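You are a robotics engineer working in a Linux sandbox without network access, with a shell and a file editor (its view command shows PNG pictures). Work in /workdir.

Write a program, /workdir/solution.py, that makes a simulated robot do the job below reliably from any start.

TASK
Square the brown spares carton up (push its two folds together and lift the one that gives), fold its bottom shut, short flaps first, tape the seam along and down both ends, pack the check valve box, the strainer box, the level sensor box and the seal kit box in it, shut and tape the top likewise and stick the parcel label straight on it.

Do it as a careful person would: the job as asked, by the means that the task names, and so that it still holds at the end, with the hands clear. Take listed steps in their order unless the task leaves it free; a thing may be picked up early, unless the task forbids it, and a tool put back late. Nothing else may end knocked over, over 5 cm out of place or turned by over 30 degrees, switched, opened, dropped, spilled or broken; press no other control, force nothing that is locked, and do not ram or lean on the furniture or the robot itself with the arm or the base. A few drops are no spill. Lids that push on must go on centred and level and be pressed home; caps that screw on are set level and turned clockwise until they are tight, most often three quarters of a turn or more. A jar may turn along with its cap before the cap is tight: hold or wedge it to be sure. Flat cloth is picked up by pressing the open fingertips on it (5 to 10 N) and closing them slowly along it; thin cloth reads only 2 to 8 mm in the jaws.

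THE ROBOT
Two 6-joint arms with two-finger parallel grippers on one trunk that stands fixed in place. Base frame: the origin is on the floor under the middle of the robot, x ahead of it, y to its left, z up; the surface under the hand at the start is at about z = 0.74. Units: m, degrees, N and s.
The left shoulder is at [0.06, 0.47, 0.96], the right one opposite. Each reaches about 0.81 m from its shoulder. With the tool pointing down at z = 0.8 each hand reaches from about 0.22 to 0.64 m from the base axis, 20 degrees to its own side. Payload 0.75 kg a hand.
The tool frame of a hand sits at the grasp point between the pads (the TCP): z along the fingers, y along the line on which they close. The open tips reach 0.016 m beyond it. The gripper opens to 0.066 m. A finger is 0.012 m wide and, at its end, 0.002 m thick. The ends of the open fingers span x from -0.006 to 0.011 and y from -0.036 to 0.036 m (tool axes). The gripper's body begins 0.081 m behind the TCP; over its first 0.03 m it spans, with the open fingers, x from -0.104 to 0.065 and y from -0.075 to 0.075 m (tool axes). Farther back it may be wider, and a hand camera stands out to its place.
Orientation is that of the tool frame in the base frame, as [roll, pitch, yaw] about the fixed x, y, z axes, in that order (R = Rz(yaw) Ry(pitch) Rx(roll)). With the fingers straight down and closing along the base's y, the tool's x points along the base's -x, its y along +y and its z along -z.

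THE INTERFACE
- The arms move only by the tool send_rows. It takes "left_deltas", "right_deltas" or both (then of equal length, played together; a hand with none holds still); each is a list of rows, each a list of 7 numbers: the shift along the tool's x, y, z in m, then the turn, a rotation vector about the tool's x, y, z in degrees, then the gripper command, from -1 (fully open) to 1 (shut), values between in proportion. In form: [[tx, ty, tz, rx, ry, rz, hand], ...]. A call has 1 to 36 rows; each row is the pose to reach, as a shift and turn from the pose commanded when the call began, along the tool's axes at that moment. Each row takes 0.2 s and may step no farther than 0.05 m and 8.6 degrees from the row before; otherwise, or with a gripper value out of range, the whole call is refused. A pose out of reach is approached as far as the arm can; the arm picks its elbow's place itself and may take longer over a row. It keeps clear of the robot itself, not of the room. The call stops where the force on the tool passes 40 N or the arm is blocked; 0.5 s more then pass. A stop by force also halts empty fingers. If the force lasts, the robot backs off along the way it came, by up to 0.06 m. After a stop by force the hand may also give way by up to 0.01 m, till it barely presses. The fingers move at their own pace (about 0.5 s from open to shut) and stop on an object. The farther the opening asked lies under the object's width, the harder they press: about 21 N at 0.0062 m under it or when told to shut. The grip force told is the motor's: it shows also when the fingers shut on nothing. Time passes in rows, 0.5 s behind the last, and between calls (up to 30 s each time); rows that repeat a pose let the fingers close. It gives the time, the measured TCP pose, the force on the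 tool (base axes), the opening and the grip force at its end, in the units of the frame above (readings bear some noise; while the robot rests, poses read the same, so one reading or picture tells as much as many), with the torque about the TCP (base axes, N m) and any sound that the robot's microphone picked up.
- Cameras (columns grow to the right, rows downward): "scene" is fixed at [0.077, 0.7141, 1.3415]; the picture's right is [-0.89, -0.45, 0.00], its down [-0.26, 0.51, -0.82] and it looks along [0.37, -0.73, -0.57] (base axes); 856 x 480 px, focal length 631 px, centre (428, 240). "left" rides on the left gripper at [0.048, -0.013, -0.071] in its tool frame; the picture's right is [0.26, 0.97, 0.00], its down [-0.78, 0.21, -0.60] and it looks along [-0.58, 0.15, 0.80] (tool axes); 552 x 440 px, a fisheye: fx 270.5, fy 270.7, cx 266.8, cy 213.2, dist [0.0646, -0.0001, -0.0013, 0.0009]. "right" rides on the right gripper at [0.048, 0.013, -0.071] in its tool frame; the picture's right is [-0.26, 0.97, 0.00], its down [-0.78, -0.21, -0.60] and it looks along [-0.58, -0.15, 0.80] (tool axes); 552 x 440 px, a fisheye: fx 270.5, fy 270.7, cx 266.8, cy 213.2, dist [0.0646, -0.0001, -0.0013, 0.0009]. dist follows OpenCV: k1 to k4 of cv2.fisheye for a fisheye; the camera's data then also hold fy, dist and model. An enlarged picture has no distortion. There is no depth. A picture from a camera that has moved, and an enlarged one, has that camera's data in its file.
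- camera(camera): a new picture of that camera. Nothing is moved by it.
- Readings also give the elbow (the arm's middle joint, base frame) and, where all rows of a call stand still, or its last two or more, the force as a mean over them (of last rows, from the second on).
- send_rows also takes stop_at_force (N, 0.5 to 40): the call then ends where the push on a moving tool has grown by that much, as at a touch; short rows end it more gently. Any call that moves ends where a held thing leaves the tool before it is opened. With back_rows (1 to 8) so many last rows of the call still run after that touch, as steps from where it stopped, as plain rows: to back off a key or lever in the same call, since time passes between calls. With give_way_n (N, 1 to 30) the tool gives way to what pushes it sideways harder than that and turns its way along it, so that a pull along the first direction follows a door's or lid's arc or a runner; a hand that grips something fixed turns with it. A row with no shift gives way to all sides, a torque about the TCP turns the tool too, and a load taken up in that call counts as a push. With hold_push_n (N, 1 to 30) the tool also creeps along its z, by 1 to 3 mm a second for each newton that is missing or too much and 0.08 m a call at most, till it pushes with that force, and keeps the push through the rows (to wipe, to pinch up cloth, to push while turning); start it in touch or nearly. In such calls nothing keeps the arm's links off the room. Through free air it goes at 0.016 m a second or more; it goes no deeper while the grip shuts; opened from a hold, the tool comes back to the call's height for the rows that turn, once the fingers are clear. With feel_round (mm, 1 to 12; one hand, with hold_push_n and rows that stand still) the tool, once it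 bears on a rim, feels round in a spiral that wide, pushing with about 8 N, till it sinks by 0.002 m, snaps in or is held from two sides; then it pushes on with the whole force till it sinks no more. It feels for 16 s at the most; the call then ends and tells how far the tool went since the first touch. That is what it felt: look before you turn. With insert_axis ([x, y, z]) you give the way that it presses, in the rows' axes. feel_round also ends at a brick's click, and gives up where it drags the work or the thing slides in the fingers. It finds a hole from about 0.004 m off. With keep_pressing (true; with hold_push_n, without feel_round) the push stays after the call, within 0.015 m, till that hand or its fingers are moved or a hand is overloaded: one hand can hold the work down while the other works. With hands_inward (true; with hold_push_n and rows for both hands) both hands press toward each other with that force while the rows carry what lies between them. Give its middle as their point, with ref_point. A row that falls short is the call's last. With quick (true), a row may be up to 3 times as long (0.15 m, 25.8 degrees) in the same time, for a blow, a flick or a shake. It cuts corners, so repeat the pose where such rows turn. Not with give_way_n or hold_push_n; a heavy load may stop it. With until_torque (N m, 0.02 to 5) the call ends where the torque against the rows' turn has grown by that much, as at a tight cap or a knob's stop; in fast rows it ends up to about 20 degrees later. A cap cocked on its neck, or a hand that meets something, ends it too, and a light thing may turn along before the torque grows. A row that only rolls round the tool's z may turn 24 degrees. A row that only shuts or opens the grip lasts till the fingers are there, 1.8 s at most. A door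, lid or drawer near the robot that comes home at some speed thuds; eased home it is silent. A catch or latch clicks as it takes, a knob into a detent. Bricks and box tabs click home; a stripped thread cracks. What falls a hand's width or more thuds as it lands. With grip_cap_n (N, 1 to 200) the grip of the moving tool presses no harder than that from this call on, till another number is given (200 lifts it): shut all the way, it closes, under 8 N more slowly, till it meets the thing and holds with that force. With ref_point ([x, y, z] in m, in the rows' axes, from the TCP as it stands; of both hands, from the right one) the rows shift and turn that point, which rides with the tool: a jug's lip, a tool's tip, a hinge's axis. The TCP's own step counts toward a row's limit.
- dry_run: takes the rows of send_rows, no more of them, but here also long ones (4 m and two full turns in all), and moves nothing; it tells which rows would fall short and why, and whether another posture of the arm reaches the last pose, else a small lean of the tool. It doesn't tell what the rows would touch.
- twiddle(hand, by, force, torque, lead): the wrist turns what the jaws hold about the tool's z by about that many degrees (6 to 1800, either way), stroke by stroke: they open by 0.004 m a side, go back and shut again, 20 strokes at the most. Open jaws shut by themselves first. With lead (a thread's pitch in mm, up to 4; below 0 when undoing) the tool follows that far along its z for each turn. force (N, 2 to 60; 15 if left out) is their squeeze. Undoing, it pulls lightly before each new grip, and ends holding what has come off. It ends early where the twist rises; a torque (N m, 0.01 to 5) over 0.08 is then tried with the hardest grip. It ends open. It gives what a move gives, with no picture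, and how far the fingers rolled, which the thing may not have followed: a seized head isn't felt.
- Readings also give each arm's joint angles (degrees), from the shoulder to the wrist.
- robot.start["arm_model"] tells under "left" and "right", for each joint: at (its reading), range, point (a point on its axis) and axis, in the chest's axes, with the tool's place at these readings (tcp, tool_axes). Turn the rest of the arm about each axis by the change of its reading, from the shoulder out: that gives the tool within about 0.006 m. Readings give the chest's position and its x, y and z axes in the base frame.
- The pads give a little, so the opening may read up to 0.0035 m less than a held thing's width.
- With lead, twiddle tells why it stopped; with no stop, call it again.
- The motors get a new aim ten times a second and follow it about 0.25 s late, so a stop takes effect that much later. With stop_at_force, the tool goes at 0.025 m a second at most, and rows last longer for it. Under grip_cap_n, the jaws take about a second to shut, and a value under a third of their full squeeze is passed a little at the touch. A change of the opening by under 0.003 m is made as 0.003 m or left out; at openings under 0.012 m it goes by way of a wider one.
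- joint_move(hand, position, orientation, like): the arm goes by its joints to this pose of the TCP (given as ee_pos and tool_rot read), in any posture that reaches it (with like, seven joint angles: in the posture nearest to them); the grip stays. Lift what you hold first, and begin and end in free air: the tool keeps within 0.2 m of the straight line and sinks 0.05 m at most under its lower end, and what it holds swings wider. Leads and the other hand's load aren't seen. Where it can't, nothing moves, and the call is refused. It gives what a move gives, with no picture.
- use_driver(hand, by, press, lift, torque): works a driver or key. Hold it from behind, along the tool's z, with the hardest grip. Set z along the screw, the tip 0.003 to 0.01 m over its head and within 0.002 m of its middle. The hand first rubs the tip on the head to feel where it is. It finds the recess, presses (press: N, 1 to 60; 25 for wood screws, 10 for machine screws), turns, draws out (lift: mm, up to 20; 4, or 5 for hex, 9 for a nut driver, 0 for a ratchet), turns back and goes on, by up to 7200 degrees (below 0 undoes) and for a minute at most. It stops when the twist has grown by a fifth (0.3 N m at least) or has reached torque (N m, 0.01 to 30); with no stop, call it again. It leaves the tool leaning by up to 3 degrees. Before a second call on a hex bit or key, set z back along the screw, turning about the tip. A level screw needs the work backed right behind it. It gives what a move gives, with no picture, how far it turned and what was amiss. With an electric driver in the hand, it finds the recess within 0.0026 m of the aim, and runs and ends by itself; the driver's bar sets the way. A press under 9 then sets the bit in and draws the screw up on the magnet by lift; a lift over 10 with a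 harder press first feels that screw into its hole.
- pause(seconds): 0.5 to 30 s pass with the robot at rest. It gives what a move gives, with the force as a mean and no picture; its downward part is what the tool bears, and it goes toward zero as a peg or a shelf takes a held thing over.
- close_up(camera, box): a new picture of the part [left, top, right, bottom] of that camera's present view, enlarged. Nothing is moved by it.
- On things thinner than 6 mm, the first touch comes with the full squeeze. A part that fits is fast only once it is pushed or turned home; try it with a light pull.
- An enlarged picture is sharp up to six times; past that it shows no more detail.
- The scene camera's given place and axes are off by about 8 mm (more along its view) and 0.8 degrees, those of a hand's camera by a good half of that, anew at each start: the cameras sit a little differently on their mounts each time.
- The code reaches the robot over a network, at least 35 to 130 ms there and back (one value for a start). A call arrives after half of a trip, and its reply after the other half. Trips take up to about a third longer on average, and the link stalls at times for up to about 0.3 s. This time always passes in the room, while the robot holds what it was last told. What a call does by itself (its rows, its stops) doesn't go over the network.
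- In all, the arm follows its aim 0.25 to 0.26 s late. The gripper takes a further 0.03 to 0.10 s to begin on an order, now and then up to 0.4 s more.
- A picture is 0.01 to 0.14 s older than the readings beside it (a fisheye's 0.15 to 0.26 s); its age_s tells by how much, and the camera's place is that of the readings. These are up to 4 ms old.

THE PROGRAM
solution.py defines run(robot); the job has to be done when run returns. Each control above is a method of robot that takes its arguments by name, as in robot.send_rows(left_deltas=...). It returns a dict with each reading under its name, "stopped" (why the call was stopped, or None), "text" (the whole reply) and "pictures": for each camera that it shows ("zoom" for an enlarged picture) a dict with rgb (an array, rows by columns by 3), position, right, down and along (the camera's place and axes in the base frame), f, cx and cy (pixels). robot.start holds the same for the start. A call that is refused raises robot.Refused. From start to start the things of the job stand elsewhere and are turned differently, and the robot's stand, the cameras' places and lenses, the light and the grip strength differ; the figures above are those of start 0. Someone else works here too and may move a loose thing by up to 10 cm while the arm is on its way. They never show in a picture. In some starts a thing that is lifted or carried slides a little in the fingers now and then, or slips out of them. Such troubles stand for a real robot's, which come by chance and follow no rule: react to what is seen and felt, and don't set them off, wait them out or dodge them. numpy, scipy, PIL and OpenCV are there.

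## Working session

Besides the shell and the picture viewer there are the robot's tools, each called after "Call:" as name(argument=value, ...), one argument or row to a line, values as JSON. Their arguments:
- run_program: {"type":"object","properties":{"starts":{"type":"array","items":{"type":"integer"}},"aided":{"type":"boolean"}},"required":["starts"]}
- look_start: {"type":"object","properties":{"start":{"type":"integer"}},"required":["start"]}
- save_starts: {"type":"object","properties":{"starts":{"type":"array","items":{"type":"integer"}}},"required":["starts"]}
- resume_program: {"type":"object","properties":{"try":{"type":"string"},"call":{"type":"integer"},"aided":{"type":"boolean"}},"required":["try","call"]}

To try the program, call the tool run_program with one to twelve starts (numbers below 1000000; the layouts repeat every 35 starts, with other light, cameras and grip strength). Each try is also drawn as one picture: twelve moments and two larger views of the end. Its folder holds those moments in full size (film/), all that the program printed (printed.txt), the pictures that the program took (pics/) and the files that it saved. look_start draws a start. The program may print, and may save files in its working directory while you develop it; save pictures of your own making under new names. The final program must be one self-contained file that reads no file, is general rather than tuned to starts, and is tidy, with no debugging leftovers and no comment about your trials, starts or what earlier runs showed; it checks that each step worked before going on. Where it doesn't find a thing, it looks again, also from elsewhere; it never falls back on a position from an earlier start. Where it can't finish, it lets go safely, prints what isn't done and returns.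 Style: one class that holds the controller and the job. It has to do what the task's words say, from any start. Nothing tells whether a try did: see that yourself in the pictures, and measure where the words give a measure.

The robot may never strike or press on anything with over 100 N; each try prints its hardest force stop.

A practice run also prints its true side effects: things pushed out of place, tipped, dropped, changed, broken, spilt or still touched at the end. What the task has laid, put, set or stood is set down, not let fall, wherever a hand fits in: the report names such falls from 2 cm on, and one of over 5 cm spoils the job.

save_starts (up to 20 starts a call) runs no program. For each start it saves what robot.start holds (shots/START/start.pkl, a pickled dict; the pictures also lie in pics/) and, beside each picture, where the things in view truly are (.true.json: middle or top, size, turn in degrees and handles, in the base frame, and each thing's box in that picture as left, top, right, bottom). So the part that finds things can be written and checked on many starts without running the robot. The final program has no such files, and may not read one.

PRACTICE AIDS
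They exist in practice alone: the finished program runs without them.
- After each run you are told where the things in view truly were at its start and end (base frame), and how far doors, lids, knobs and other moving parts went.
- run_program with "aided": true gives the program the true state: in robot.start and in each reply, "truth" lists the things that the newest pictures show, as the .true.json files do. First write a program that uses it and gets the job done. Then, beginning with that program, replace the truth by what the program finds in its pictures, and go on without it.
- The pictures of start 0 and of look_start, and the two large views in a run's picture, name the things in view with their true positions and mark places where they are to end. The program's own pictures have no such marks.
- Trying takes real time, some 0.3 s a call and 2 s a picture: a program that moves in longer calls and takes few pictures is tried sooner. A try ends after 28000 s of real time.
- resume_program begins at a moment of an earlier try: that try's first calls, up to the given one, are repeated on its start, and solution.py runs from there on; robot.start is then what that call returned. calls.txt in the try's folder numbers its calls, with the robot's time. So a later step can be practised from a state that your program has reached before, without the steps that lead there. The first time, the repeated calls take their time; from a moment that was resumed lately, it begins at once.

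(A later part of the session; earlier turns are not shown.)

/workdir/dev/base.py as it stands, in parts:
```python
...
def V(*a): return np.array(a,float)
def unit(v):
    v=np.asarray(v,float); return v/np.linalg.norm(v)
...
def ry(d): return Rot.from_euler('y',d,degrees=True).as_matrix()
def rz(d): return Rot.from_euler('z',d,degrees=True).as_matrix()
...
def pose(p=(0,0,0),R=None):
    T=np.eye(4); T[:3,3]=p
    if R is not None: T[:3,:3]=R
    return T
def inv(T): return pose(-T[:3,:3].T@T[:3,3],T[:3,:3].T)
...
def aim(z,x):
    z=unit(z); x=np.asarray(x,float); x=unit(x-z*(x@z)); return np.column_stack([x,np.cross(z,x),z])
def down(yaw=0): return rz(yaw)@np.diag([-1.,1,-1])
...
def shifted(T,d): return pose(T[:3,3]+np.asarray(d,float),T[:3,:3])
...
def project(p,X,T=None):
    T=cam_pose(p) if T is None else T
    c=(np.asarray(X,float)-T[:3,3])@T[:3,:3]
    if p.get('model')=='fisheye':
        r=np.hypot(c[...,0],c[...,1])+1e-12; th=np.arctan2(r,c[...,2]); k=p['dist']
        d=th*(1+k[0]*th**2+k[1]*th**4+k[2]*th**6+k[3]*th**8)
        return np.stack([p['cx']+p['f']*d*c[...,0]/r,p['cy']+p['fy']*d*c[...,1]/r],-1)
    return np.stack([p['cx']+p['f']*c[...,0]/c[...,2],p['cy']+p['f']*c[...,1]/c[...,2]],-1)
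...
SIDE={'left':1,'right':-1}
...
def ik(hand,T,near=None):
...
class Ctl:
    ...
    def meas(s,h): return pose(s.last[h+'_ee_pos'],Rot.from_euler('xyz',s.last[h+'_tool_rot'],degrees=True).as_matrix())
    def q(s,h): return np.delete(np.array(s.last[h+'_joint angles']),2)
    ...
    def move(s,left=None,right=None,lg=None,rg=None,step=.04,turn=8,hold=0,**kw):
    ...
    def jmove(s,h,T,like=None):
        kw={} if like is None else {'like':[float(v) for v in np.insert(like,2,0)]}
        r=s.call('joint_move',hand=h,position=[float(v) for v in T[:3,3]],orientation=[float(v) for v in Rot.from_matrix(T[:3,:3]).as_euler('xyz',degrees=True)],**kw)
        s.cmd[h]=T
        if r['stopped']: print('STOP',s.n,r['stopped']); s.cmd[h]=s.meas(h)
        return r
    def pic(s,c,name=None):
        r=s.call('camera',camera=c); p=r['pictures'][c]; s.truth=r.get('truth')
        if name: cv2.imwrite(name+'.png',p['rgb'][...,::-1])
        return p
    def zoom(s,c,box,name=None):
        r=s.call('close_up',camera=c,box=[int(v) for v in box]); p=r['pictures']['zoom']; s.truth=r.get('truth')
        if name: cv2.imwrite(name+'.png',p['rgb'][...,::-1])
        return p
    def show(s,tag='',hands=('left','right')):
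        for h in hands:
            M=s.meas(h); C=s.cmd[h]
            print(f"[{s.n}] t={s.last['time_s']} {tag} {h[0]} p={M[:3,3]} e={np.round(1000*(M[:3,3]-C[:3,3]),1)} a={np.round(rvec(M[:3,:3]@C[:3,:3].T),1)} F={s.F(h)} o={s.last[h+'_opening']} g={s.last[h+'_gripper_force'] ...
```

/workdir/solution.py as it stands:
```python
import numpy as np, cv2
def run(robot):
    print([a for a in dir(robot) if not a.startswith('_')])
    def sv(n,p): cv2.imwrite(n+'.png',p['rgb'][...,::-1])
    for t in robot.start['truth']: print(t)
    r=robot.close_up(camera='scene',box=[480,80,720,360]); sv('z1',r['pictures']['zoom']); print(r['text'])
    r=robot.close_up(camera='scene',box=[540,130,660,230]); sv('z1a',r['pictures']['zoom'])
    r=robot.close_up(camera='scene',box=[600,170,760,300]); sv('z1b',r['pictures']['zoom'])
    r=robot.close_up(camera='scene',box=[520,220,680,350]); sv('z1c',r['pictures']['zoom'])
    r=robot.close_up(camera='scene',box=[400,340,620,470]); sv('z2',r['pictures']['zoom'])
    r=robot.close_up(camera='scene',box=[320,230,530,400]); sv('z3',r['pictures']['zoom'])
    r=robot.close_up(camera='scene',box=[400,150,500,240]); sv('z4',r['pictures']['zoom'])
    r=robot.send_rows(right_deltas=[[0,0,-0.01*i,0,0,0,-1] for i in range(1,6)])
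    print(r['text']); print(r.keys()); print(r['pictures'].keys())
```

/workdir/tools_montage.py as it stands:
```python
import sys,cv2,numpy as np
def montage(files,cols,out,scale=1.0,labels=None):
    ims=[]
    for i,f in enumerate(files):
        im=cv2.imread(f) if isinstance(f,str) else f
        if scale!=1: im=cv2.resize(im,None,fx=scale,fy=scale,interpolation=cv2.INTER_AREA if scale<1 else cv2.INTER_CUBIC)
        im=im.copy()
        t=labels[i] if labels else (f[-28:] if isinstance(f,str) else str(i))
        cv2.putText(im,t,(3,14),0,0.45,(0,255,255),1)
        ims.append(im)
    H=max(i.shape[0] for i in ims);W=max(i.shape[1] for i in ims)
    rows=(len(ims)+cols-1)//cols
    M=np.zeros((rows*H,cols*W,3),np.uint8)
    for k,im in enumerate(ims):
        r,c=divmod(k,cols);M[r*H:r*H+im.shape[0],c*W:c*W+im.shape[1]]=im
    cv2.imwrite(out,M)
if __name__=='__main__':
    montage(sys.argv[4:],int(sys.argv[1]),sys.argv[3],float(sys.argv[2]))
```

```bash
cd /workdir; cat > mk <<'E'
#!/bin/bash
# usage: ./mk file...  -> solution.py
cat "$@" > /workdir/solution.py
E
chmod +x mk; cat > dev/e1.py <<'E'
def look_at(c,h,target,campos,up):
    # tool pose so that the camera sits at campos and looks at target
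    s=SIDE[h]
    C=pose([.048,-.013*s,-.071],np.column_stack([unit([.26*s,.97,0]),unit([-.78,.21*s,-.6]),unit([-.58,.15*s,.8])]))
    C[:3,:3]=Rot.from_matrix(C[:3,:3]).as_matrix()
    z=unit(np.array(target)-campos); x=unit(np.cross(up,z)); 
    return pose(campos,np.column_stack([x,np.cross(z,x),z]))@inv(C)
def run(robot):
    c=Ctl(robot); t0=time.time()
    c.move(left=c.cmd['left'],right=c.cmd['right'],hold=2); c.show('still')
    print(robot.dry_run(right_deltas=[[0,0,0,0,0,0,-1],[0,0,.1,0,0,0,-1],[-1,0,0,0,0,0,-1]])['text'])
    G=V(.52,-.55,.77)
    for i,(p,R) in enumerate([((.52,-.55,.95),down(0)@ry(25)),((.42,-.55,.86),down(0)@ry(-10)),((.55,-.36,.85),down(-90)@ry(-15)),((.58,-.7,.85),down(90)@ry(-15)),((.66,-.52,.86),down(180)@ry(5))]):
        T=pose(p,R); print(i,ik('right',T))
        if i>1:
            c.move(right=shifted(c.cmd['right'],(0,0,.1)))
            try: r=c.jmove('right',shifted(T,(0,0,.1)))
            except robot.Refused as e: print(e); continue
            if i==2: print(r['text'])
        c.move(right=T,hold=2); c.show(i,['right']); print(c.q('right'))
        p=c.pic('right',f'h{i}'); print(c.last['text'][:200] if i==0 else '', [t['name'] for t in c.truth if 'carton' not in t['name']])
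        uv=project(p,G+V(.03,0,0)); print(uv)
        try: c.zoom('right',[max(0,uv[0]-150),max(0,uv[1]-120),min(551,uv[0]+150),min(439,uv[1]+120)],f'hz{i}')
        except robot.Refused as e: print(e)
        print('wall',time.time()-t0)
    c.zoom('scene',[500,340,620,440],'gz')
E
./mk dev/base.py dev/e1.py
```

```text
(no output)
```

Call:
run_program(
  starts=[10],
  aided=true,
)

```text
start 10: the program ran to its end; ended at 14 s after 18 calls; force stops 0; side effects: none; picture: runs/004_start10/film.png
truly, at the start (base frame, m): brown spares carton middle [0.414, -0.162, 0.742], turned -87.0 degrees; check valve box middle [0.314, 0.261, 0.757], turned 28.0 degrees; brown spares carton inside top [0.372, -0.165, 0.818], turned -87.0 degrees; strainer box middle [0.261, 0.108, 0.76], turned -146.0 degrees; level sensor box middle [0.372, 0.105, 0.755], turned 45.0 degrees; seal kit box middle [0.475, 0.076, 0.754], turned 72.0 degrees; parcel label middle [0.591, 0.129, 0.815], turned -111.0 degrees; brown spares carton back bottom flap middle [0.336, -0.317, 0.751], turned to 0.0 degrees (shut 90.0, open 0.0); brown spares carton front bottom flap middle [0.328, -0.167, 0.742], turned to 0.0 degrees (shut 90.0, open 0.0); brown spares carton left bottom flap middle [0.329, -0.132, 0.748], turned to 0.0 degrees (shut 90.0, open 0.0); brown spares carton back wall middle [0.422, -0.312, 0.751], turned to 178.0 degrees (shut 90.0, open 0.0); brown spares carton left wall middle [0.412, -0.127, 0.748], turned to 2.0 degrees (shut 90.0, open 0.0); brown spares carton right bottom flap middle [0.342, -0.352, 0.744], turned to -0.0 degrees (shut 90.0, open 0.0); brown spares carton right wall middle [0.424, -0.347, 0.744], turned to 2.0 degrees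 (shut 90.0, open 0.0); brown spares carton back top flap middle [0.508, -0.307, 0.751], turned to 0.0 degrees (shut 90.0, open 0.0); brown spares carton front top flap middle [0.5, -0.157, 0.742], turned to 0.0 degrees (shut 90.0, open 0.0)
truly, at the end (base frame, m): brown spares carton middle [0.414, -0.162, 0.742], turned -87.0 degrees; check valve box middle [0.314, 0.261, 0.757], turned 28.0 degrees; brown spares carton inside top [0.372, -0.165, 0.818], turned -87.0 degrees; strainer box middle [0.261, 0.108, 0.76], turned -146.0 degrees; level sensor box middle [0.372, 0.105, 0.755], turned 45.0 degrees; seal kit box middle [0.475, 0.076, 0.754], turned 72.0 degrees; parcel label middle [0.591, 0.129, 0.815], turned -111.0 degrees; brown spares carton back top flap middle [0.508, -0.307, 0.751], turned to 0.0 degrees (shut 90.0, open 0.0); brown spares carton right top flap middle [0.506, -0.342, 0.744], turned to -0.0 degrees (shut 90.0, open 0.0); brown spares carton back wall middle [0.422, -0.312, 0.751], turned to 178.0 degrees (shut 90.0, open 0.0); brown spares carton right wall middle [0.424, -0.347, 0.744], turned to 2.0 degrees (shut 90.0, open 0.0); blue tape gun middle [0.497, -0.539, 0.769], turned 7.0 degrees; carton leaflet middle [0.831, -0.294, 0.873], turned -85.0 degrees; brown spares carton right bottom flap middle [0.342, -0.352, 0.744], turned to -0.0 degrees (shut 90.0, open 0.0); brown spares carton back bottom flap middle [0.336, -0.317, 0.751], turned to 0.0 degrees (shut 90.0, open 0.0); brown spares carton front top flap middle [0.5, -0.157, 0.742], turned to 0.0 degrees (shut 90.0, open 0.0)
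truly, parts that move: brown spares carton back bottom flap turns from 90 (shut) to 0 (open) degrees: 0 at the start, 0 to 0 on the way, 0 at the end; brown spares carton front bottom flap turns from 90 (shut) to 0 (open) degrees: 0 at the start, 0 to 0 on the way, 0 at the end; brown spares carton left bottom flap turns from 90 (shut) to 0 (open) degrees: 0 at the start, 0 to 0 on the way, 0 at the end; brown spares carton back wall turns from 90 (shut) to 0 (open) degrees: 178 at the start, 178 to 178 on the way, 178 at the end; brown spares carton left wall turns from 90 (shut) to 0 (open) degrees: 2 at the start, 2 to 2 on the way, 2 at the end; brown spares carton right bottom flap turns from 90 (shut) to 0 (open) degrees: -0 at the start, -0 to -0 on the way, -0 at the end; brown spares carton right wall turns from 90 (shut) to 0 (open) degrees: 2 at the start, 2 to 2 on the way, 2 at the end; brown spares carton back top flap turns from 90 (shut) to 0 (open) degrees: 0 at the start, 0 to 0 on the way, 0 at the end
02 0.0758 1.0492] e=[0. 0. 0.] a=[0. 0. 0.] F=[ 1.2 -3.6  3.1] o=0.0659 g=0.1
[1] t=1.2 still r p=[ 0.355  -0.2215  1.0221] e=[-0.1  0.1  0. ] a=[ 0.1  0.1 -0. ] F=[2.4 3.2 2.7] o=0.0659 g=0.0
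right hand would fall short: row 3 (row 3: the arm is stretched; short by 0.78 m and 0.0 degrees; no clear posture reaches the last pose from here)
0 [ -8.358   43.6218  47.2411  -3.8514 113.8557  -9.1441]
[2] t=4.2 0 r p=[ 0.5188 -0.5451  0.9499] e=[-1.2  4.9 -0.1] a=[ 0.8 -0.1 -0.1] F=[-23.3   4.2  -4.6] o=0.0659 g=0.1
[ -8.1  43.2  48.1  -2.9 113.5  -8.9]
time_s: 4.2
left_ee_pos: [0.2802, 0.0758, 1.049]
left_tool_rot: [179.3, -0.3, 179.9]
left_ft_force: [0.3, -2.7, 1.1]
left_mean force: [1.2, -2.41, 2.0]
left_moment: [0.27, 0.14, 0.01]
left_opening: 0. ['check valve box', 'strainer box', 'level sensor box', 'seal kit box', 'parcel label', 'blue tape gun']
[285.7897 203.6677]
wall 4.766054153442383
1 [-13.8176   8.4747 121.0493   3.6378  40.8169 -16.3702]
[5] t=6.4 1 r p=[ 0.419  -0.5453  0.8524] e=[-1.   4.7 -7.6] a=[1.3 1.4 0.1] F=[13.2 -2.4 -3.6] o=0.0659 g=0.1
[-13.6  10.1 120.5   4.9  41.5 -17.1]
 ['check valve box', 'strainer box', 'level sensor box', 'seal kit box', 'parcel label', 'blue tape gun']
[292.9025 247.5794]
wall 8.096241474151611
2 [ 18.2696  39.4678  72.098  -14.8317  73.7644 113.1034]
time_s: 10.1
left_ee_pos: [0.2802, 0.0757, 1.0488]
left_tool_rot: [179.3, -0.3, 179.9]
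left_ft_force: [1.4, -1.1, 1.2]
left_moment: [0.17, 0.1, 0.02]
left_opening: 0.0659
left_gripper_force: 0.1
left_joint angles: [60.8, 19.3, 0.0, 65.9, 0.0, 95.6, 60.7]
left_elbow: [0.136, 0.3338, 1.2231]
right_ee_pos: [0.5479, -0.3614, 0.9441]
right_tool_rot: [-179.3, 15.1, 90.4]
right_ft_force: [-18.3, -6.4, -3.5]
right_moment: [0.21, -0.33, 0.13]
right_opening: 0.0659
right_gripper_force: 0.0
right_joint angles: [18.1, 34.3, 0.0, 62.9, -14.1, 88.3, 108.9]
right_elbow: [0.2669, -0.4019, 1.1741]
chest position: [0.0, -0.0, 0.96]
chest axes: [[1.0, 0.0, 0.0], [0.0, 1.0, 0.0], [0.0, 0.0, 1.0]]
[10] t=11.7 2 r p=[ 0.5477 -0.3596  0.848 ] e=[-2.3  0.4 -2. ] a=[-0.1  0.5 -0.1] F=[1.9 0.7 5.4] o=0.0659 g=0.2
[ 18.4  39.7  72.3 -14.7  73.8 113.2]
 ['check valve box', 'strainer box', 'level sensor box', 'seal kit box', 'parcel label', 'blue tape gun']
[309.905  260.7086]
wall 13.387967586517334
3 [ -28.4512   61.0652   30.7398   13.2115   95.3258 -118.0427]
it found no way there; nothing moved
4 [ -4.9055  57.3451  34.9699   0.4305  82.7034 175.0584]
it found no way there; nothing moved
```

```bash
cd /workdir; R=$(ls -d runs/* | tail -1); cat $R/printed.txt | cut -c1-300;  python3 tools_montage.py 3 1 tmp/m.png $R/hz*.png $R/gz.png
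```

```text
[1] t=1.2 still l p=[0.2802 0.0758 1.0492] e=[0. 0. 0.] a=[0. 0. 0.] F=[ 1.2 -3.6  3.1] o=0.0659 g=0.1
[1] t=1.2 still r p=[ 0.355  -0.2215  1.0221] e=[-0.1  0.1  0. ] a=[ 0.1  0.1 -0. ] F=[2.4 3.2 2.7] o=0.0659 g=0.0
right hand would fall short: row 3 (row 3: the arm is stretched; short by 0.78 m and 0.0 degrees; no clear posture reaches the last pose from here)
0 [ -8.358   43.6218  47.2411  -3.8514 113.8557  -9.1441]
[2] t=4.2 0 r p=[ 0.5188 -0.5451  0.9499] e=[-1.2  4.9 -0.1] a=[ 0.8 -0.1 -0.1] F=[-23.3   4.2  -4.6] o=0.0659 g=0.1
[ -8.1  43.2  48.1  -2.9 113.5  -8.9]
time_s: 4.2
left_ee_pos: [0.2802, 0.0758, 1.049]
left_tool_rot: [179.3, -0.3, 179.9]
left_ft_force: [0.3, -2.7, 1.1]
left_mean force: [1.2, -2.41, 2.0]
left_moment: [0.27, 0.14, 0.01]
left_opening: 0. ['check valve box', 'strainer box', 'level sensor box', 'seal kit box', 'parcel label', 'blue tape gun']
[285.7897 203.6677]
wall 4.766054153442383
1 [-13.8176   8.4747 121.0493   3.6378  40.8169 -16.3702]
[5] t=6.4 1 r p=[ 0.419  -0.5453  0.8524] e=[-1.   4.7 -7.6] a=[1.3 1.4 0.1] F=[13.2 -2.4 -3.6] o=0.0659 g=0.1
[-13.6  10.1 120.5   4.9  41.5 -17.1]
 ['check valve box', 'strainer box', 'level sensor box', 'seal kit box', 'parcel label', 'blue tape gun']
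[292.9025 247.5794]
wall 8.096241474151611
2 [ 18.2696  39.4678  72.098  -14.8317  73.7644 113.1034]
time_s: 10.1
left_ee_pos: [0.2802, 0.0757, 1.0488]
left_tool_rot: [179.3, -0.3, 179.9]
left_ft_force: [1.4, -1.1, 1.2]
left_moment: [0.17, 0.1, 0.02]
left_opening: 0.0659
left_gripper_force: 0.1
left_joint angles: [60.8, 19.3, 0.0, 65.9, 0.0, 95.6, 60.7]
left_elbow: [0.136, 0.3338, 1.2231]
right_ee_pos: [0.5479, -0.3614, 0.9441]
right_tool_rot: [-179.3, 15.1, 90.4]
right_ft_force: [-18.3, -6.4, -3.5]
right_moment: [0.21, -0.33, 0.13]
right_opening: 0.0659
right_gripper_force: 0.0
right_joint angles: [18.1, 34.3, 0.0, 62.9, -14.1, 88.3, 108.9]
right_elbow: [0.2669, -0.4019, 1.1741]
chest position: [0.0, -0.0, 0.96]
chest axes: [[1.0, 0.0, 0.0], [0.0, 1.0, 0.0], [0.0, 0.0, 1.0]]
[10] t=11.7 2 r p=[ 0.5477 -0.3596  0.848 ] e=[-2.3  0.4 -2. ] a=[-0.1  0.5 -0.1] F=[1.9 0.7 5.4] o=0.0659 g=0.2
[ 18.4  39.7  72.3 -14.7  73.8 113.2]
 ['check valve box', 'strainer box', 'level sensor box', 'seal kit box', 'parcel label', 'blue tape gun']
[309.905  260.7086]
wall 13.387967586517334
3 [ -28.4512   61.0652   30.7398   13.2115   95.3258 -118.0427]
it found no way there; nothing moved
4 [ -4.9055  57.3451  34.9699   0.4305  82.7034 175.0584]
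it found no way there; nothing moved
```

View /workdir/tmp/m.png

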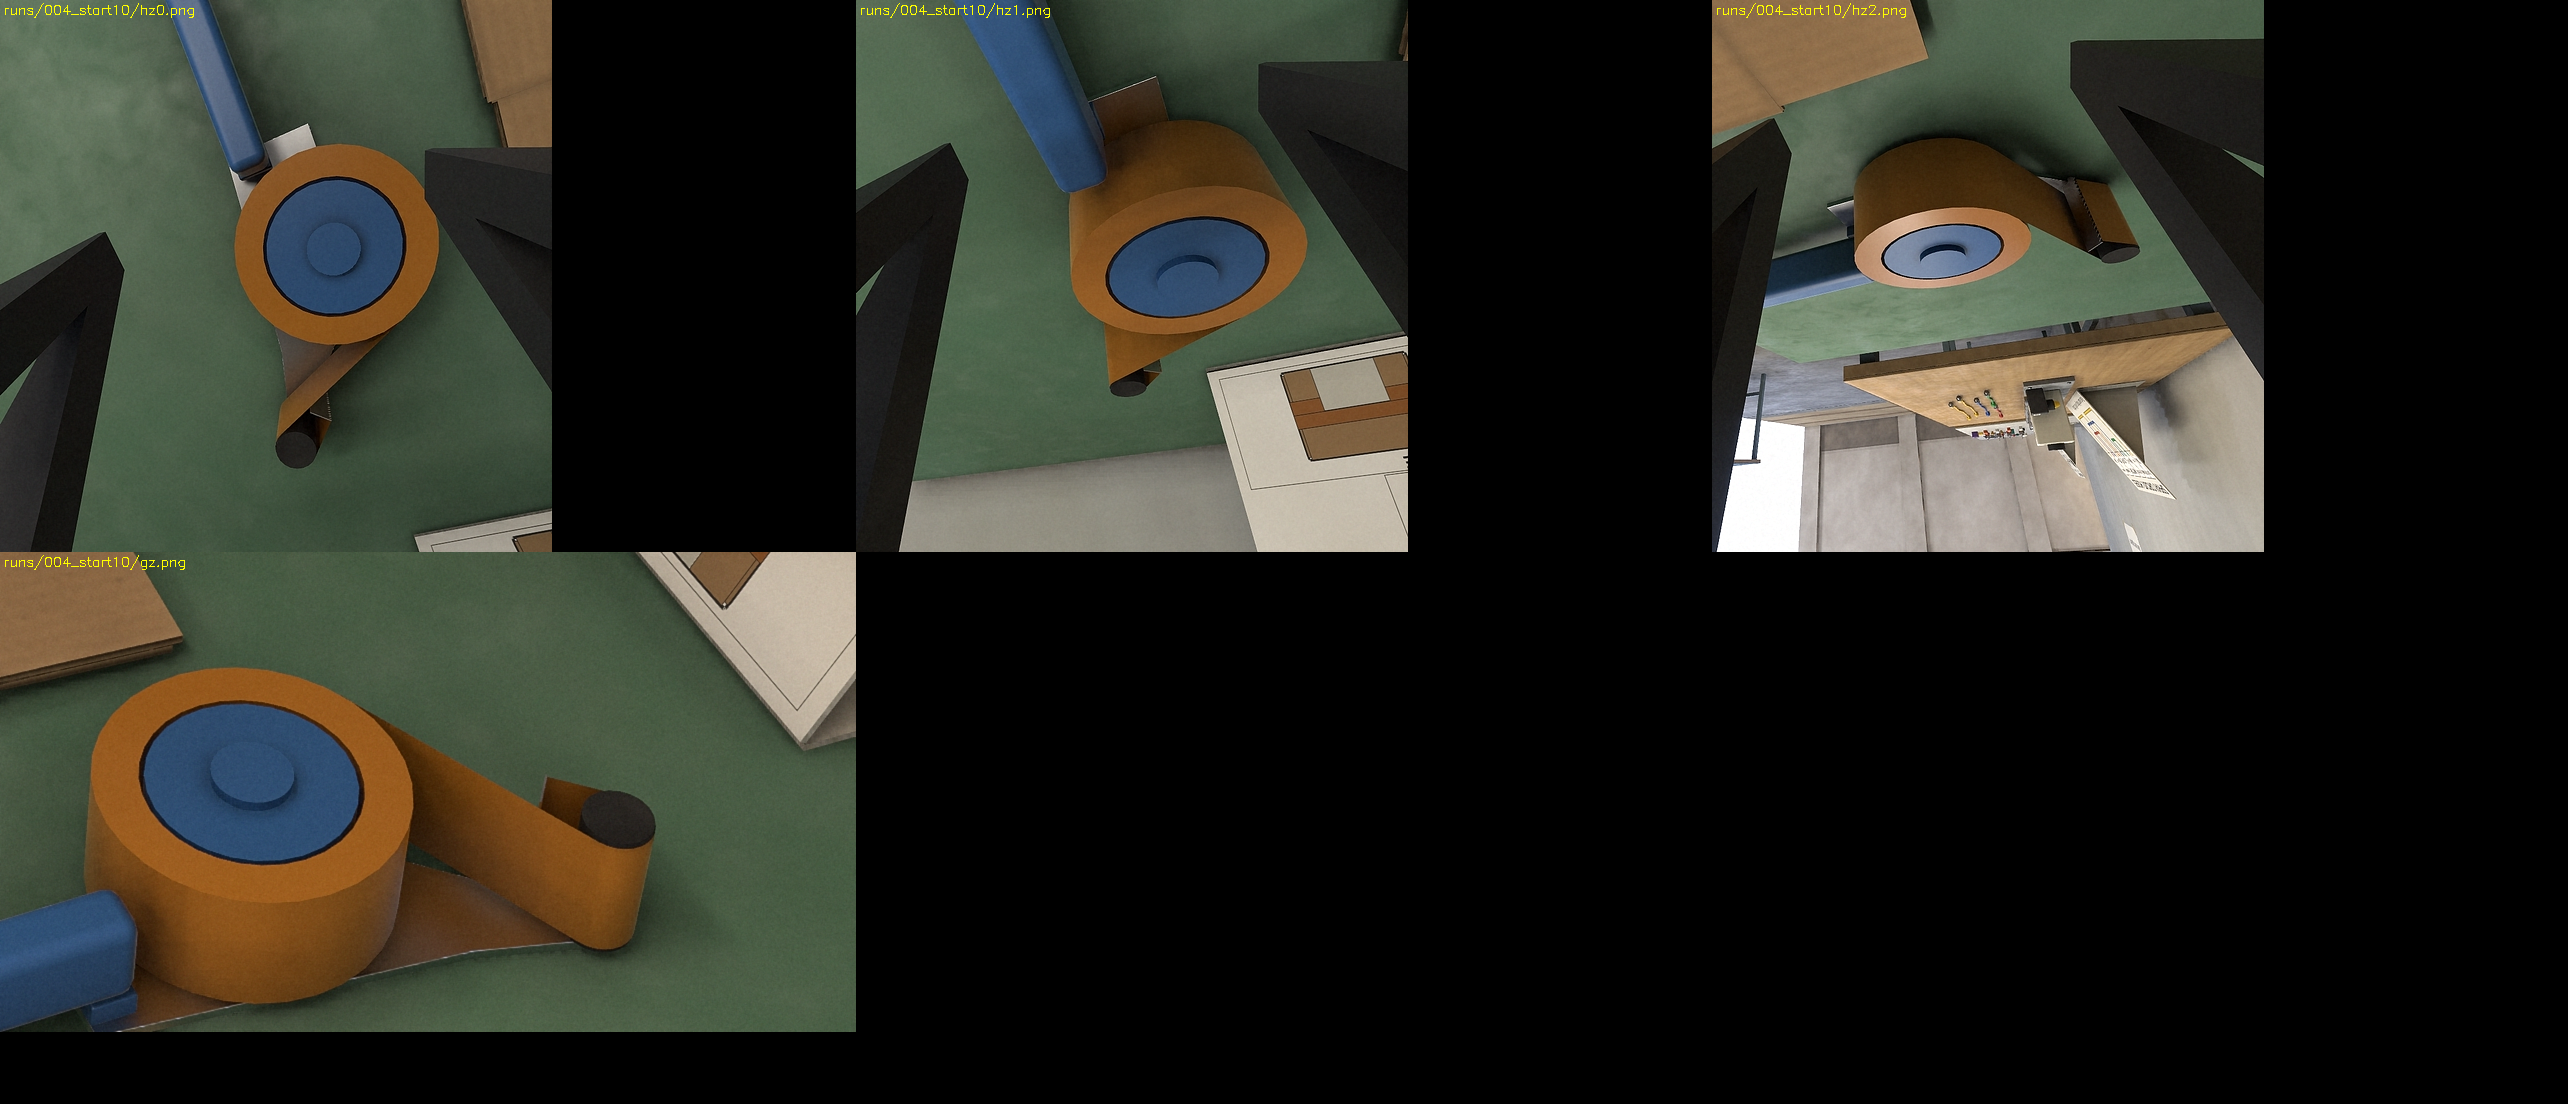

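```bash
cd /workdir; cat >> dev/base.py <<'E'
import builtins,pickle
_LOG=[]
def print(*a):
    if not _LOG: _LOG.append(open('log.txt','w'))
    builtins.print(*a,file=_LOG[0],flush=True)
def keep(name,obj): pickle.dump(obj,open(name+'.pkl','wb'))
def box_at(p,X,half):
    uv=project(p,X); H,W=p['rgb'].shape[:2]; hx,hy=half
    x=np.clip(uv[0],hx,W-hx); y=np.clip(uv[1],hy,H-hy)
    return [x-hx,y-hy,x+hx,y+hy]
def brief(truth):
    o=[]
    for t in truth or []:
        n=t['name'].replace('brown spares carton','C')
        if 'now' in t: o.append(f"{''.join(w[0] for w in n.split()[1:])}={t['now']:.0f}")
        elif n=='C': o.append(f"C={t['centre']} yaw {t['yaw']} tilt {t['tilt']}")
    return ' '.join(sorted(o))
E
cat > dev/e2.py <<'E'
def run(robot):
    c=Ctl(robot); sc=robot.start['scene']
    c.move(right=pose((.3,-.25,1.05),down(0)),left=pose((.3,.3,1.05),down(0)))
    p=c.pic('scene','s0')
    z=c.zoom('scene',box_at(p,V(.5,-.53,.77),(90,50)),'gun'); keep('gun',(z,c.truth))
    c.move(right=pose((.42,-.53,.98),down(0)@ry(25)),hold=2)
    p=c.pic('right'); print([t for t in c.truth if 'gun' in t['name'] or 'leaf' in t['name']])
    g=[t for t in c.truth if 'gun' in t['name']][0]
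    c.move(right=pose(V(*g['centre'][:2],.93)+V(.13,0,0),down(0)@ry(35)),hold=2)
    p=c.pic('right','r0');  keep('r0',(p,c.truth))
    z=c.zoom('right',box_at(p,V(*g['centre'])+V(.12,0,0),(70,70)),'gun2'); keep('gun2',(z,c.truth))
    c.move(right=pose((.3,-.35,1.05),down(0)))
    # gripper seen side-on
    for i,(P,yaw,g) in enumerate([((.45,-.15,1.0),0,-1),((.45,-.15,1.0),90,-1),((.45,-.15,1.0),90,1)]):
        v=unit(V(*P)-sc['position']); 
        zt=unit(V(1,0,0)-v*v[0]); R=aim(zt,-v)@rz(yaw)
        T=pose(P,R); print(ik('right',T))
        c.move(right=T,rg=g,hold=4); c.show(i,['right'])
        z=c.zoom('scene',box_at(sc,V(*P)-.07*zt,(107,70)),f'g{i}'); keep(f'g{i}',(z,c.meas('right')))
E
./mk dev/base.py dev/e2.py; cat > last <<'E'
#!/bin/bash
ls -d /workdir/runs/* | sort -V | tail -${1:-1} | head -1
E
chmod +x last
```

```text
(no output)
```

Call:
run_program(
  starts=[2],
  aided=true,
)

```text
start 2: the program crashed; ended at 0 s after 0 calls; force stops 0; side effects: none; picture: runs/005_start2/film.png
truly, at the start (base frame, m): brown spares carton middle [0.376, -0.163, 0.742], turned -68.0 degrees; check valve box middle [0.332, 0.113, 0.757], turned 26.0 degrees; brown spares carton inside top [0.337, -0.179, 0.818], turned -68.0 degrees; strainer box middle [0.499, 0.136, 0.76], turned 89.0 degrees; level sensor box middle [0.535, -0.015, 0.755], turned 51.0 degrees; seal kit box middle [0.362, 0.281, 0.754], turned 95.0 degrees; parcel label middle [0.617, 0.18, 0.815], turned -127.0 degrees; brown spares carton left bottom flap middle [0.287, -0.162, 0.748], turned to 0.0 degrees (shut 90.0, open 0.0); brown spares carton front bottom flap middle [0.296, -0.196, 0.742], turned to 0.0 degrees (shut 90.0, open 0.0); brown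 spares carton left wall middle [0.363, -0.131, 0.748], turned to 2.0 degrees (shut 90.0, open 0.0); label feeder middle [0.638, 0.165, 0.777], turned -127.0 degrees; brown spares carton left top flap middle [0.439, -0.1, 0.748], turned to 0.0 degrees (shut 90.0, open 0.0); brown spares carton back bottom flap middle [0.353, -0.335, 0.751], turned to 0.0 degrees (shut 90.0, open 0.0); brown spares carton back wall middle [0.433, -0.302, 0.751], turned to 178.0 degrees (shut 90.0, open 0.0); brown spares carton front top flap middle [0.456, -0.131, 0.742], turned to 0.0 degrees (shut 90.0, open 0.0); brown spares carton back top flap middle [0.513, -0.269, 0.751], turned to 0.0 degrees (shut 90.0, open 0.0)
truly, at the end (base frame, m): brown spares carton middle [0.376, -0.163, 0.742], turned -68.0 degrees; check valve box middle [0.332, 0.113, 0.757], turned 26.0 degrees; brown spares carton inside top [0.337, -0.179, 0.818], turned -68.0 degrees; strainer box middle [0.499, 0.136, 0.76], turned 89.0 degrees; level sensor box middle [0.535, -0.015, 0.755], turned 51.0 degrees; seal kit box middle [0.362, 0.281, 0.754], turned 95.0 degrees; parcel label middle [0.617, 0.18, 0.815], turned -127.0 degrees; brown spares carton left bottom flap middle [0.287, -0.162, 0.748], turned to 0.0 degrees (shut 90.0, open 0.0); brown spares carton front bottom flap middle [0.296, -0.196, 0.742], turned to 0.0 degrees (shut 90.0, open 0.0); brown spares carton left wall middle [0.363, -0.131, 0.748], turned to 2.0 degrees (shut 90.0, open 0.0); label feeder middle [0.638, 0.165, 0.777], turned -127.0 degrees; brown spares carton left top flap middle [0.439, -0.1, 0.748], turned to 0.0 degrees (shut 90.0, open 0.0); brown spares carton back bottom flap middle [0.353, -0.335, 0.751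], turned to 0.0 degrees (shut 90.0, open 0.0); brown spares carton back wall middle [0.433, -0.302, 0.751], turned to 178.0 degrees (shut 90.0, open 0.0); brown spares carton front top flap middle [0.456, -0.131, 0.742], turned to 0.0 degrees (shut 90.0, open 0.0); brown spares carton back top flap middle [0.513, -0.269, 0.751], turned to 0.0 degrees (shut 90.0, open 0.0)
truly, parts that move: brown spares carton left bottom flap turns from 90 (shut) to 0 (open) degrees: 0 at the start, 0 to 0 on the way, 0 at the end; brown spares carton front bottom flap turns from 90 (shut) to 0 (open) degrees: 0 at the start, 0 to 0 on the way, 0 at the end; brown spares carton left wall turns from 90 (shut) to 0 (open) degrees: 2 at the start, 2 to 2 on the way, 2 at the end; brown spares carton left top flap turns from 90 (shut) to 0 (open) degrees: 0 at the start, 0 to 0 on the way, 0 at the end; brown spares carton back bottom flap turns from 90 (shut) to 0 (open) degrees: 0 at the start, 0 to 0 on the way, 0 at the end; brown spares carton back wall turns from 90 (shut) to 0 (open) degrees: 178 at the start, 178 to 178 on the way, 178 at the end; brown spares carton front top flap turns from 90 (shut) to 0 (open) degrees: 0 at the start, 0 to 0 on the way, 0 at the end; brown spares carton back top flap turns from 90 (shut) to 0 (open) degrees: 0 at the start, 0 to 0 on the way, 0 at the end
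Traceback (most recent call last):
  File "solution.py", line 149, in run
    c=Ctl(robot); sc=robot.start['scene']
                     ~~~~~~~~~~~^^^^^^^^^
KeyError: 'scene'
```

```bash
cd /workdir; R=$(./last); cat $R/log.txt | cut -c1-600;  python3 tools_montage.py 2 1 tmp/m.png $R/gun.png $R/gun2.png $R/g0.png $R/g1.png $R/g2.png $R/r0.png
```

```text
cat: /workdir/runs/005_start2/log.txt: No such file or directory
[ WARN:0@0.008] global loadsave.cpp:275 findDecoder imread_('/workdir/runs/005_start2/gun.png'): can't open/read file: check file path/integrity
Traceback (most recent call last):
  File "/workdir/tools_montage.py", line 18, in <module>
    montage(sys.argv[4:],int(sys.argv[1]),sys.argv[3],float(sys.argv[2]))
    ~~~~~~~^^^^^^^^^^^^^^^^^^^^^^^^^^^^^^^^^^^^^^^^^^^^^^^^^^^^^^^^^^^^^^
  File "/workdir/tools_montage.py", line 7, in montage
    im=im.copy()
       ^^^^^^^
AttributeError: 'NoneType' object has no attribute 'copy'
```

View /workdir/tmp/m.png

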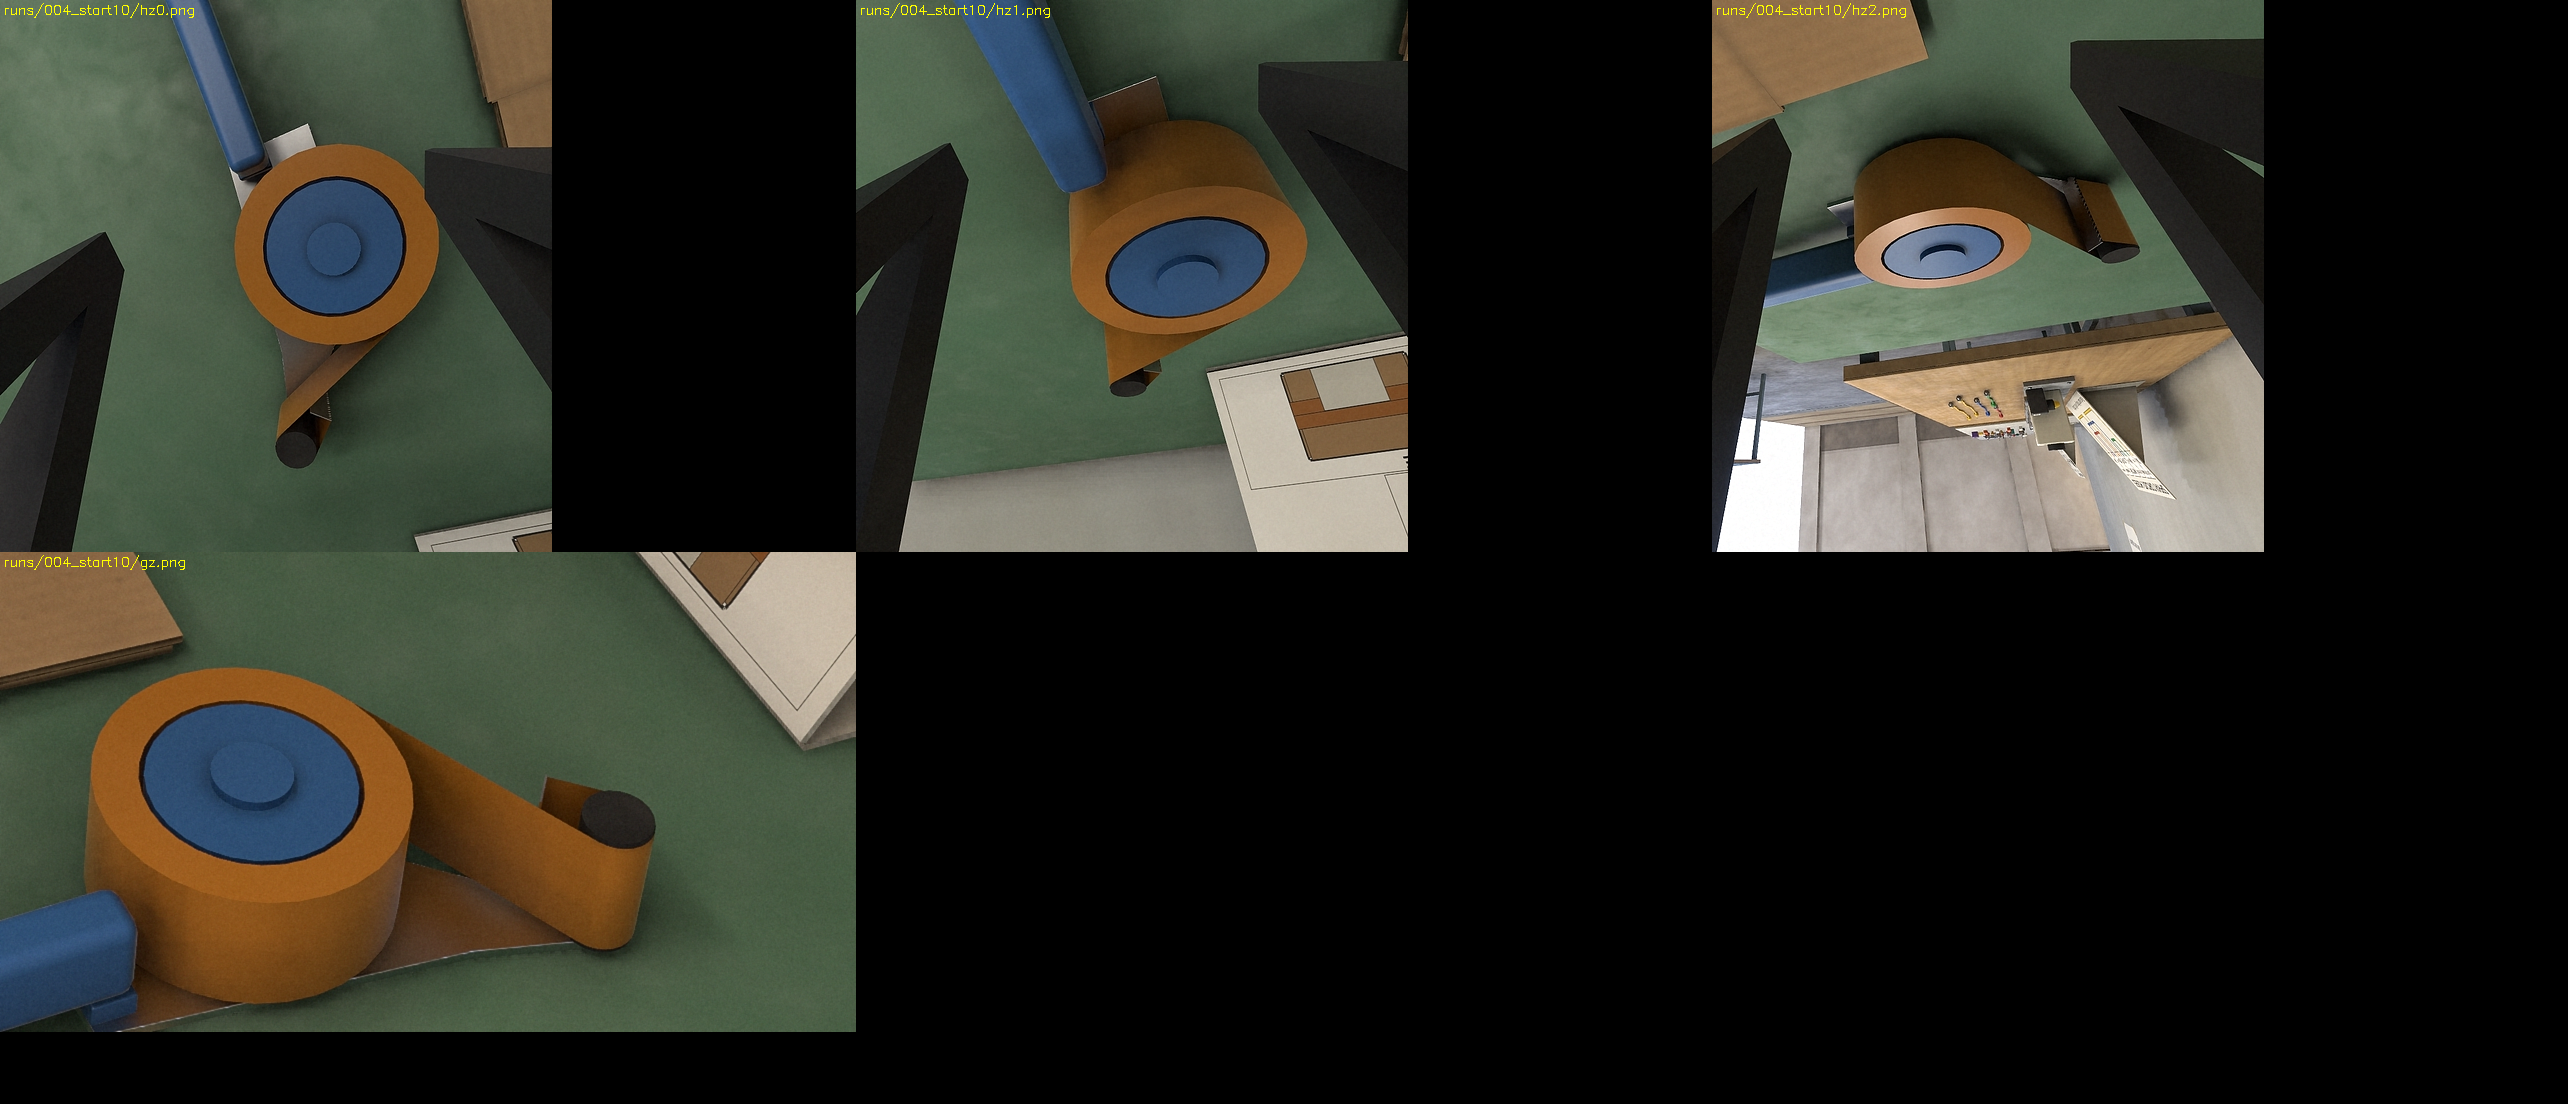

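```bash
cd /workdir; sed -i "s/robot.start\['scene'\]/robot.start['pictures']['scene']/" dev/e2.py; ./mk dev/base.py dev/e2.py; sed -i "s/^if __name__=='__main__':/if __name__=='__main__':\n    import os\n    cv2.imwrite(sys.argv[3],np.zeros((8,8,3),np.uint8)); sys.argv[4:]=[f for f in sys.argv[4:] if os.path.exists(f)]/" tools_montage.py
```

```text
(no output)
```

Call:
run_program(
  starts=[2],
  aided=true,
)

```text
start 2: the program ran to its end; ended at 18 s after 15 calls; force stops 0; side effects: none; picture: runs/006_start2/film.png
truly, at the start (base frame, m): brown spares carton middle [0.376, -0.163, 0.742], turned -68.0 degrees; check valve box middle [0.332, 0.113, 0.757], turned 26.0 degrees; brown spares carton inside top [0.337, -0.179, 0.818], turned -68.0 degrees; strainer box middle [0.499, 0.136, 0.76], turned 89.0 degrees; level sensor box middle [0.535, -0.015, 0.755], turned 51.0 degrees; seal kit box middle [0.362, 0.281, 0.754], turned 95.0 degrees; parcel label middle [0.617, 0.18, 0.815], turned -127.0 degrees; brown spares carton left bottom flap middle [0.287, -0.162, 0.748], turned to 0.0 degrees (shut 90.0, open 0.0); brown spares carton front bottom flap middle [0.296, -0.196, 0.742], turned to 0.0 degrees (shut 90.0, open 0.0); brown spares carton left wall middle [0.363, -0.131, 0.748], turned to 2.0 degrees (shut 90.0, open 0.0); label feeder middle [0.638, 0.165, 0.777], turned -127.0 degrees; brown spares carton left top flap middle [0.439, -0.1, 0.748], turned to 0.0 degrees (shut 90.0, open 0.0); brown spares carton back bottom flap middle [0.353, -0.335, 0.751], turned to 0.0 degrees (shut 90.0, open 0.0); brown spares carton back wall middle [0.433, -0.302, 0.751], turned to 178.0 degrees (shut 90.0, open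 0.0); brown spares carton front top flap middle [0.456, -0.131, 0.742], turned to 0.0 degrees (shut 90.0, open 0.0); brown spares carton back top flap middle [0.513, -0.269, 0.751], turned to 0.0 degrees (shut 90.0, open 0.0)
truly, at the end (base frame, m): brown spares carton middle [0.376, -0.163, 0.742], turned -68.0 degrees; check valve box middle [0.332, 0.113, 0.757], turned 26.0 degrees; brown spares carton inside top [0.337, -0.179, 0.818], turned -68.0 degrees; strainer box middle [0.499, 0.136, 0.76], turned 89.0 degrees; level sensor box middle [0.535, -0.015, 0.755], turned 51.0 degrees; seal kit box middle [0.362, 0.281, 0.754], turned 95.0 degrees; parcel label middle [0.617, 0.18, 0.815], turned -127.0 degrees; brown spares carton front bottom flap middle [0.296, -0.196, 0.742], turned to 0.0 degrees (shut 90.0, open 0.0); brown spares carton back bottom flap middle [0.353, -0.335, 0.751], turned to 0.0 degrees (shut 90.0, open 0.0); brown spares carton left bottom flap middle [0.287, -0.162, 0.748], turned to 0.0 degrees (shut 90.0, open 0.0); brown spares carton back wall middle [0.433, -0.302, 0.751], turned to 178.0 degrees (shut 90.0, open 0.0); brown spares carton left wall middle [0.363, -0.131, 0.748], turned to 2.0 degrees (shut 90.0, open 0.0); brown spares carton left top flap middle [0.439, -0.1, 0.748], turned to 0.0 degrees (shut 90.0, open 0.0); brown spares carton front top flap middle [0.456, -0.131, 0.742], turned to 0.0 degrees (shut 90.0, open 0.0); brown spares carton back top flap middle [0.513, -0.269, 0.751], turned to 0.0 degrees (shut 90.0, open 0.0); blue tape gun middle [0.46, -0.481, 0.769], turned 12.0 degrees
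truly, parts that move: brown spares carton left bottom flap turns from 90 (shut) to 0 (open) degrees: 0 at the start, 0 to 0 on the way, 0 at the end; brown spares carton front bottom flap turns from 90 (shut) to 0 (open) degrees: 0 at the start, 0 to 0 on the way, 0 at the end; brown spares carton left wall turns from 90 (shut) to 0 (open) degrees: 2 at the start, 2 to 2 on the way, 2 at the end; brown spares carton left top flap turns from 90 (shut) to 0 (open) degrees: 0 at the start, 0 to 0 on the way, 0 at the end; brown spares carton back bottom flap turns from 90 (shut) to 0 (open) degrees: 0 at the start, 0 to 0 on the way, 0 at the end; brown spares carton back wall turns from 90 (shut) to 0 (open) degrees: 178 at the start, 178 to 178 on the way, 178 at the end; brown spares carton front top flap turns from 90 (shut) to 0 (open) degrees: 0 at the start, 0 to 0 on the way, 0 at the end; brown spares carton back top flap turns from 90 (shut) to 0 (open) degrees: 0 at the start, 0 to 0 on the way, 0 at the end
```

```bash
cd /workdir; R=$(./last); cat $R/log.txt | cut -c1-600;  python3 tools_montage.py 2 1 tmp/m.png $R/gun.png $R/gun2.png $R/g0.png $R/g1.png $R/g2.png $R/r0.png
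```

```text
[{'name': 'blue tape gun', 'centre': [0.46, -0.481, 0.769], 'size': [0.307, 0.125, 0.058], 'yaw': 12.0, 'tilt': 0, 'foot_top_z': [0.74, 0.798], 'handles': [[0.372, -0.517, 0.769]]}]
[  58.9455   22.3926  116.0245 -117.0142   71.5603  -58.3544]
[10] t=11.8 0 r p=[ 0.3175 -0.2575  1.033 ] e=[-132.5 -107.5   33. ] a=[-53.6   5.1  47.7] F=[ 0.9 -0.8  1.5] o=0.066 g=0.1
[  58.9455   22.3926  116.0245 -117.0142   71.5603   31.6456]
[12] t=15.7 1 r p=[ 0.3171 -0.2567  1.0301] e=[-132.9 -106.7   30.1] a=[-53.6   5.9  47.5] F=[3.8 0.3 1.2] o=0.066 g=0.1
[  58.9455   22.3926  116.0245 -117.0142   71.5603   31.6456]
[14] t=17.8 2 r p=[ 0.3168 -0.2571  1.0292] e=[-133.2 -107.1   29.2] a=[-53.5   6.1  47.6] F=[-0.7  2.4  0.7] o=0.0 g=19.7
```

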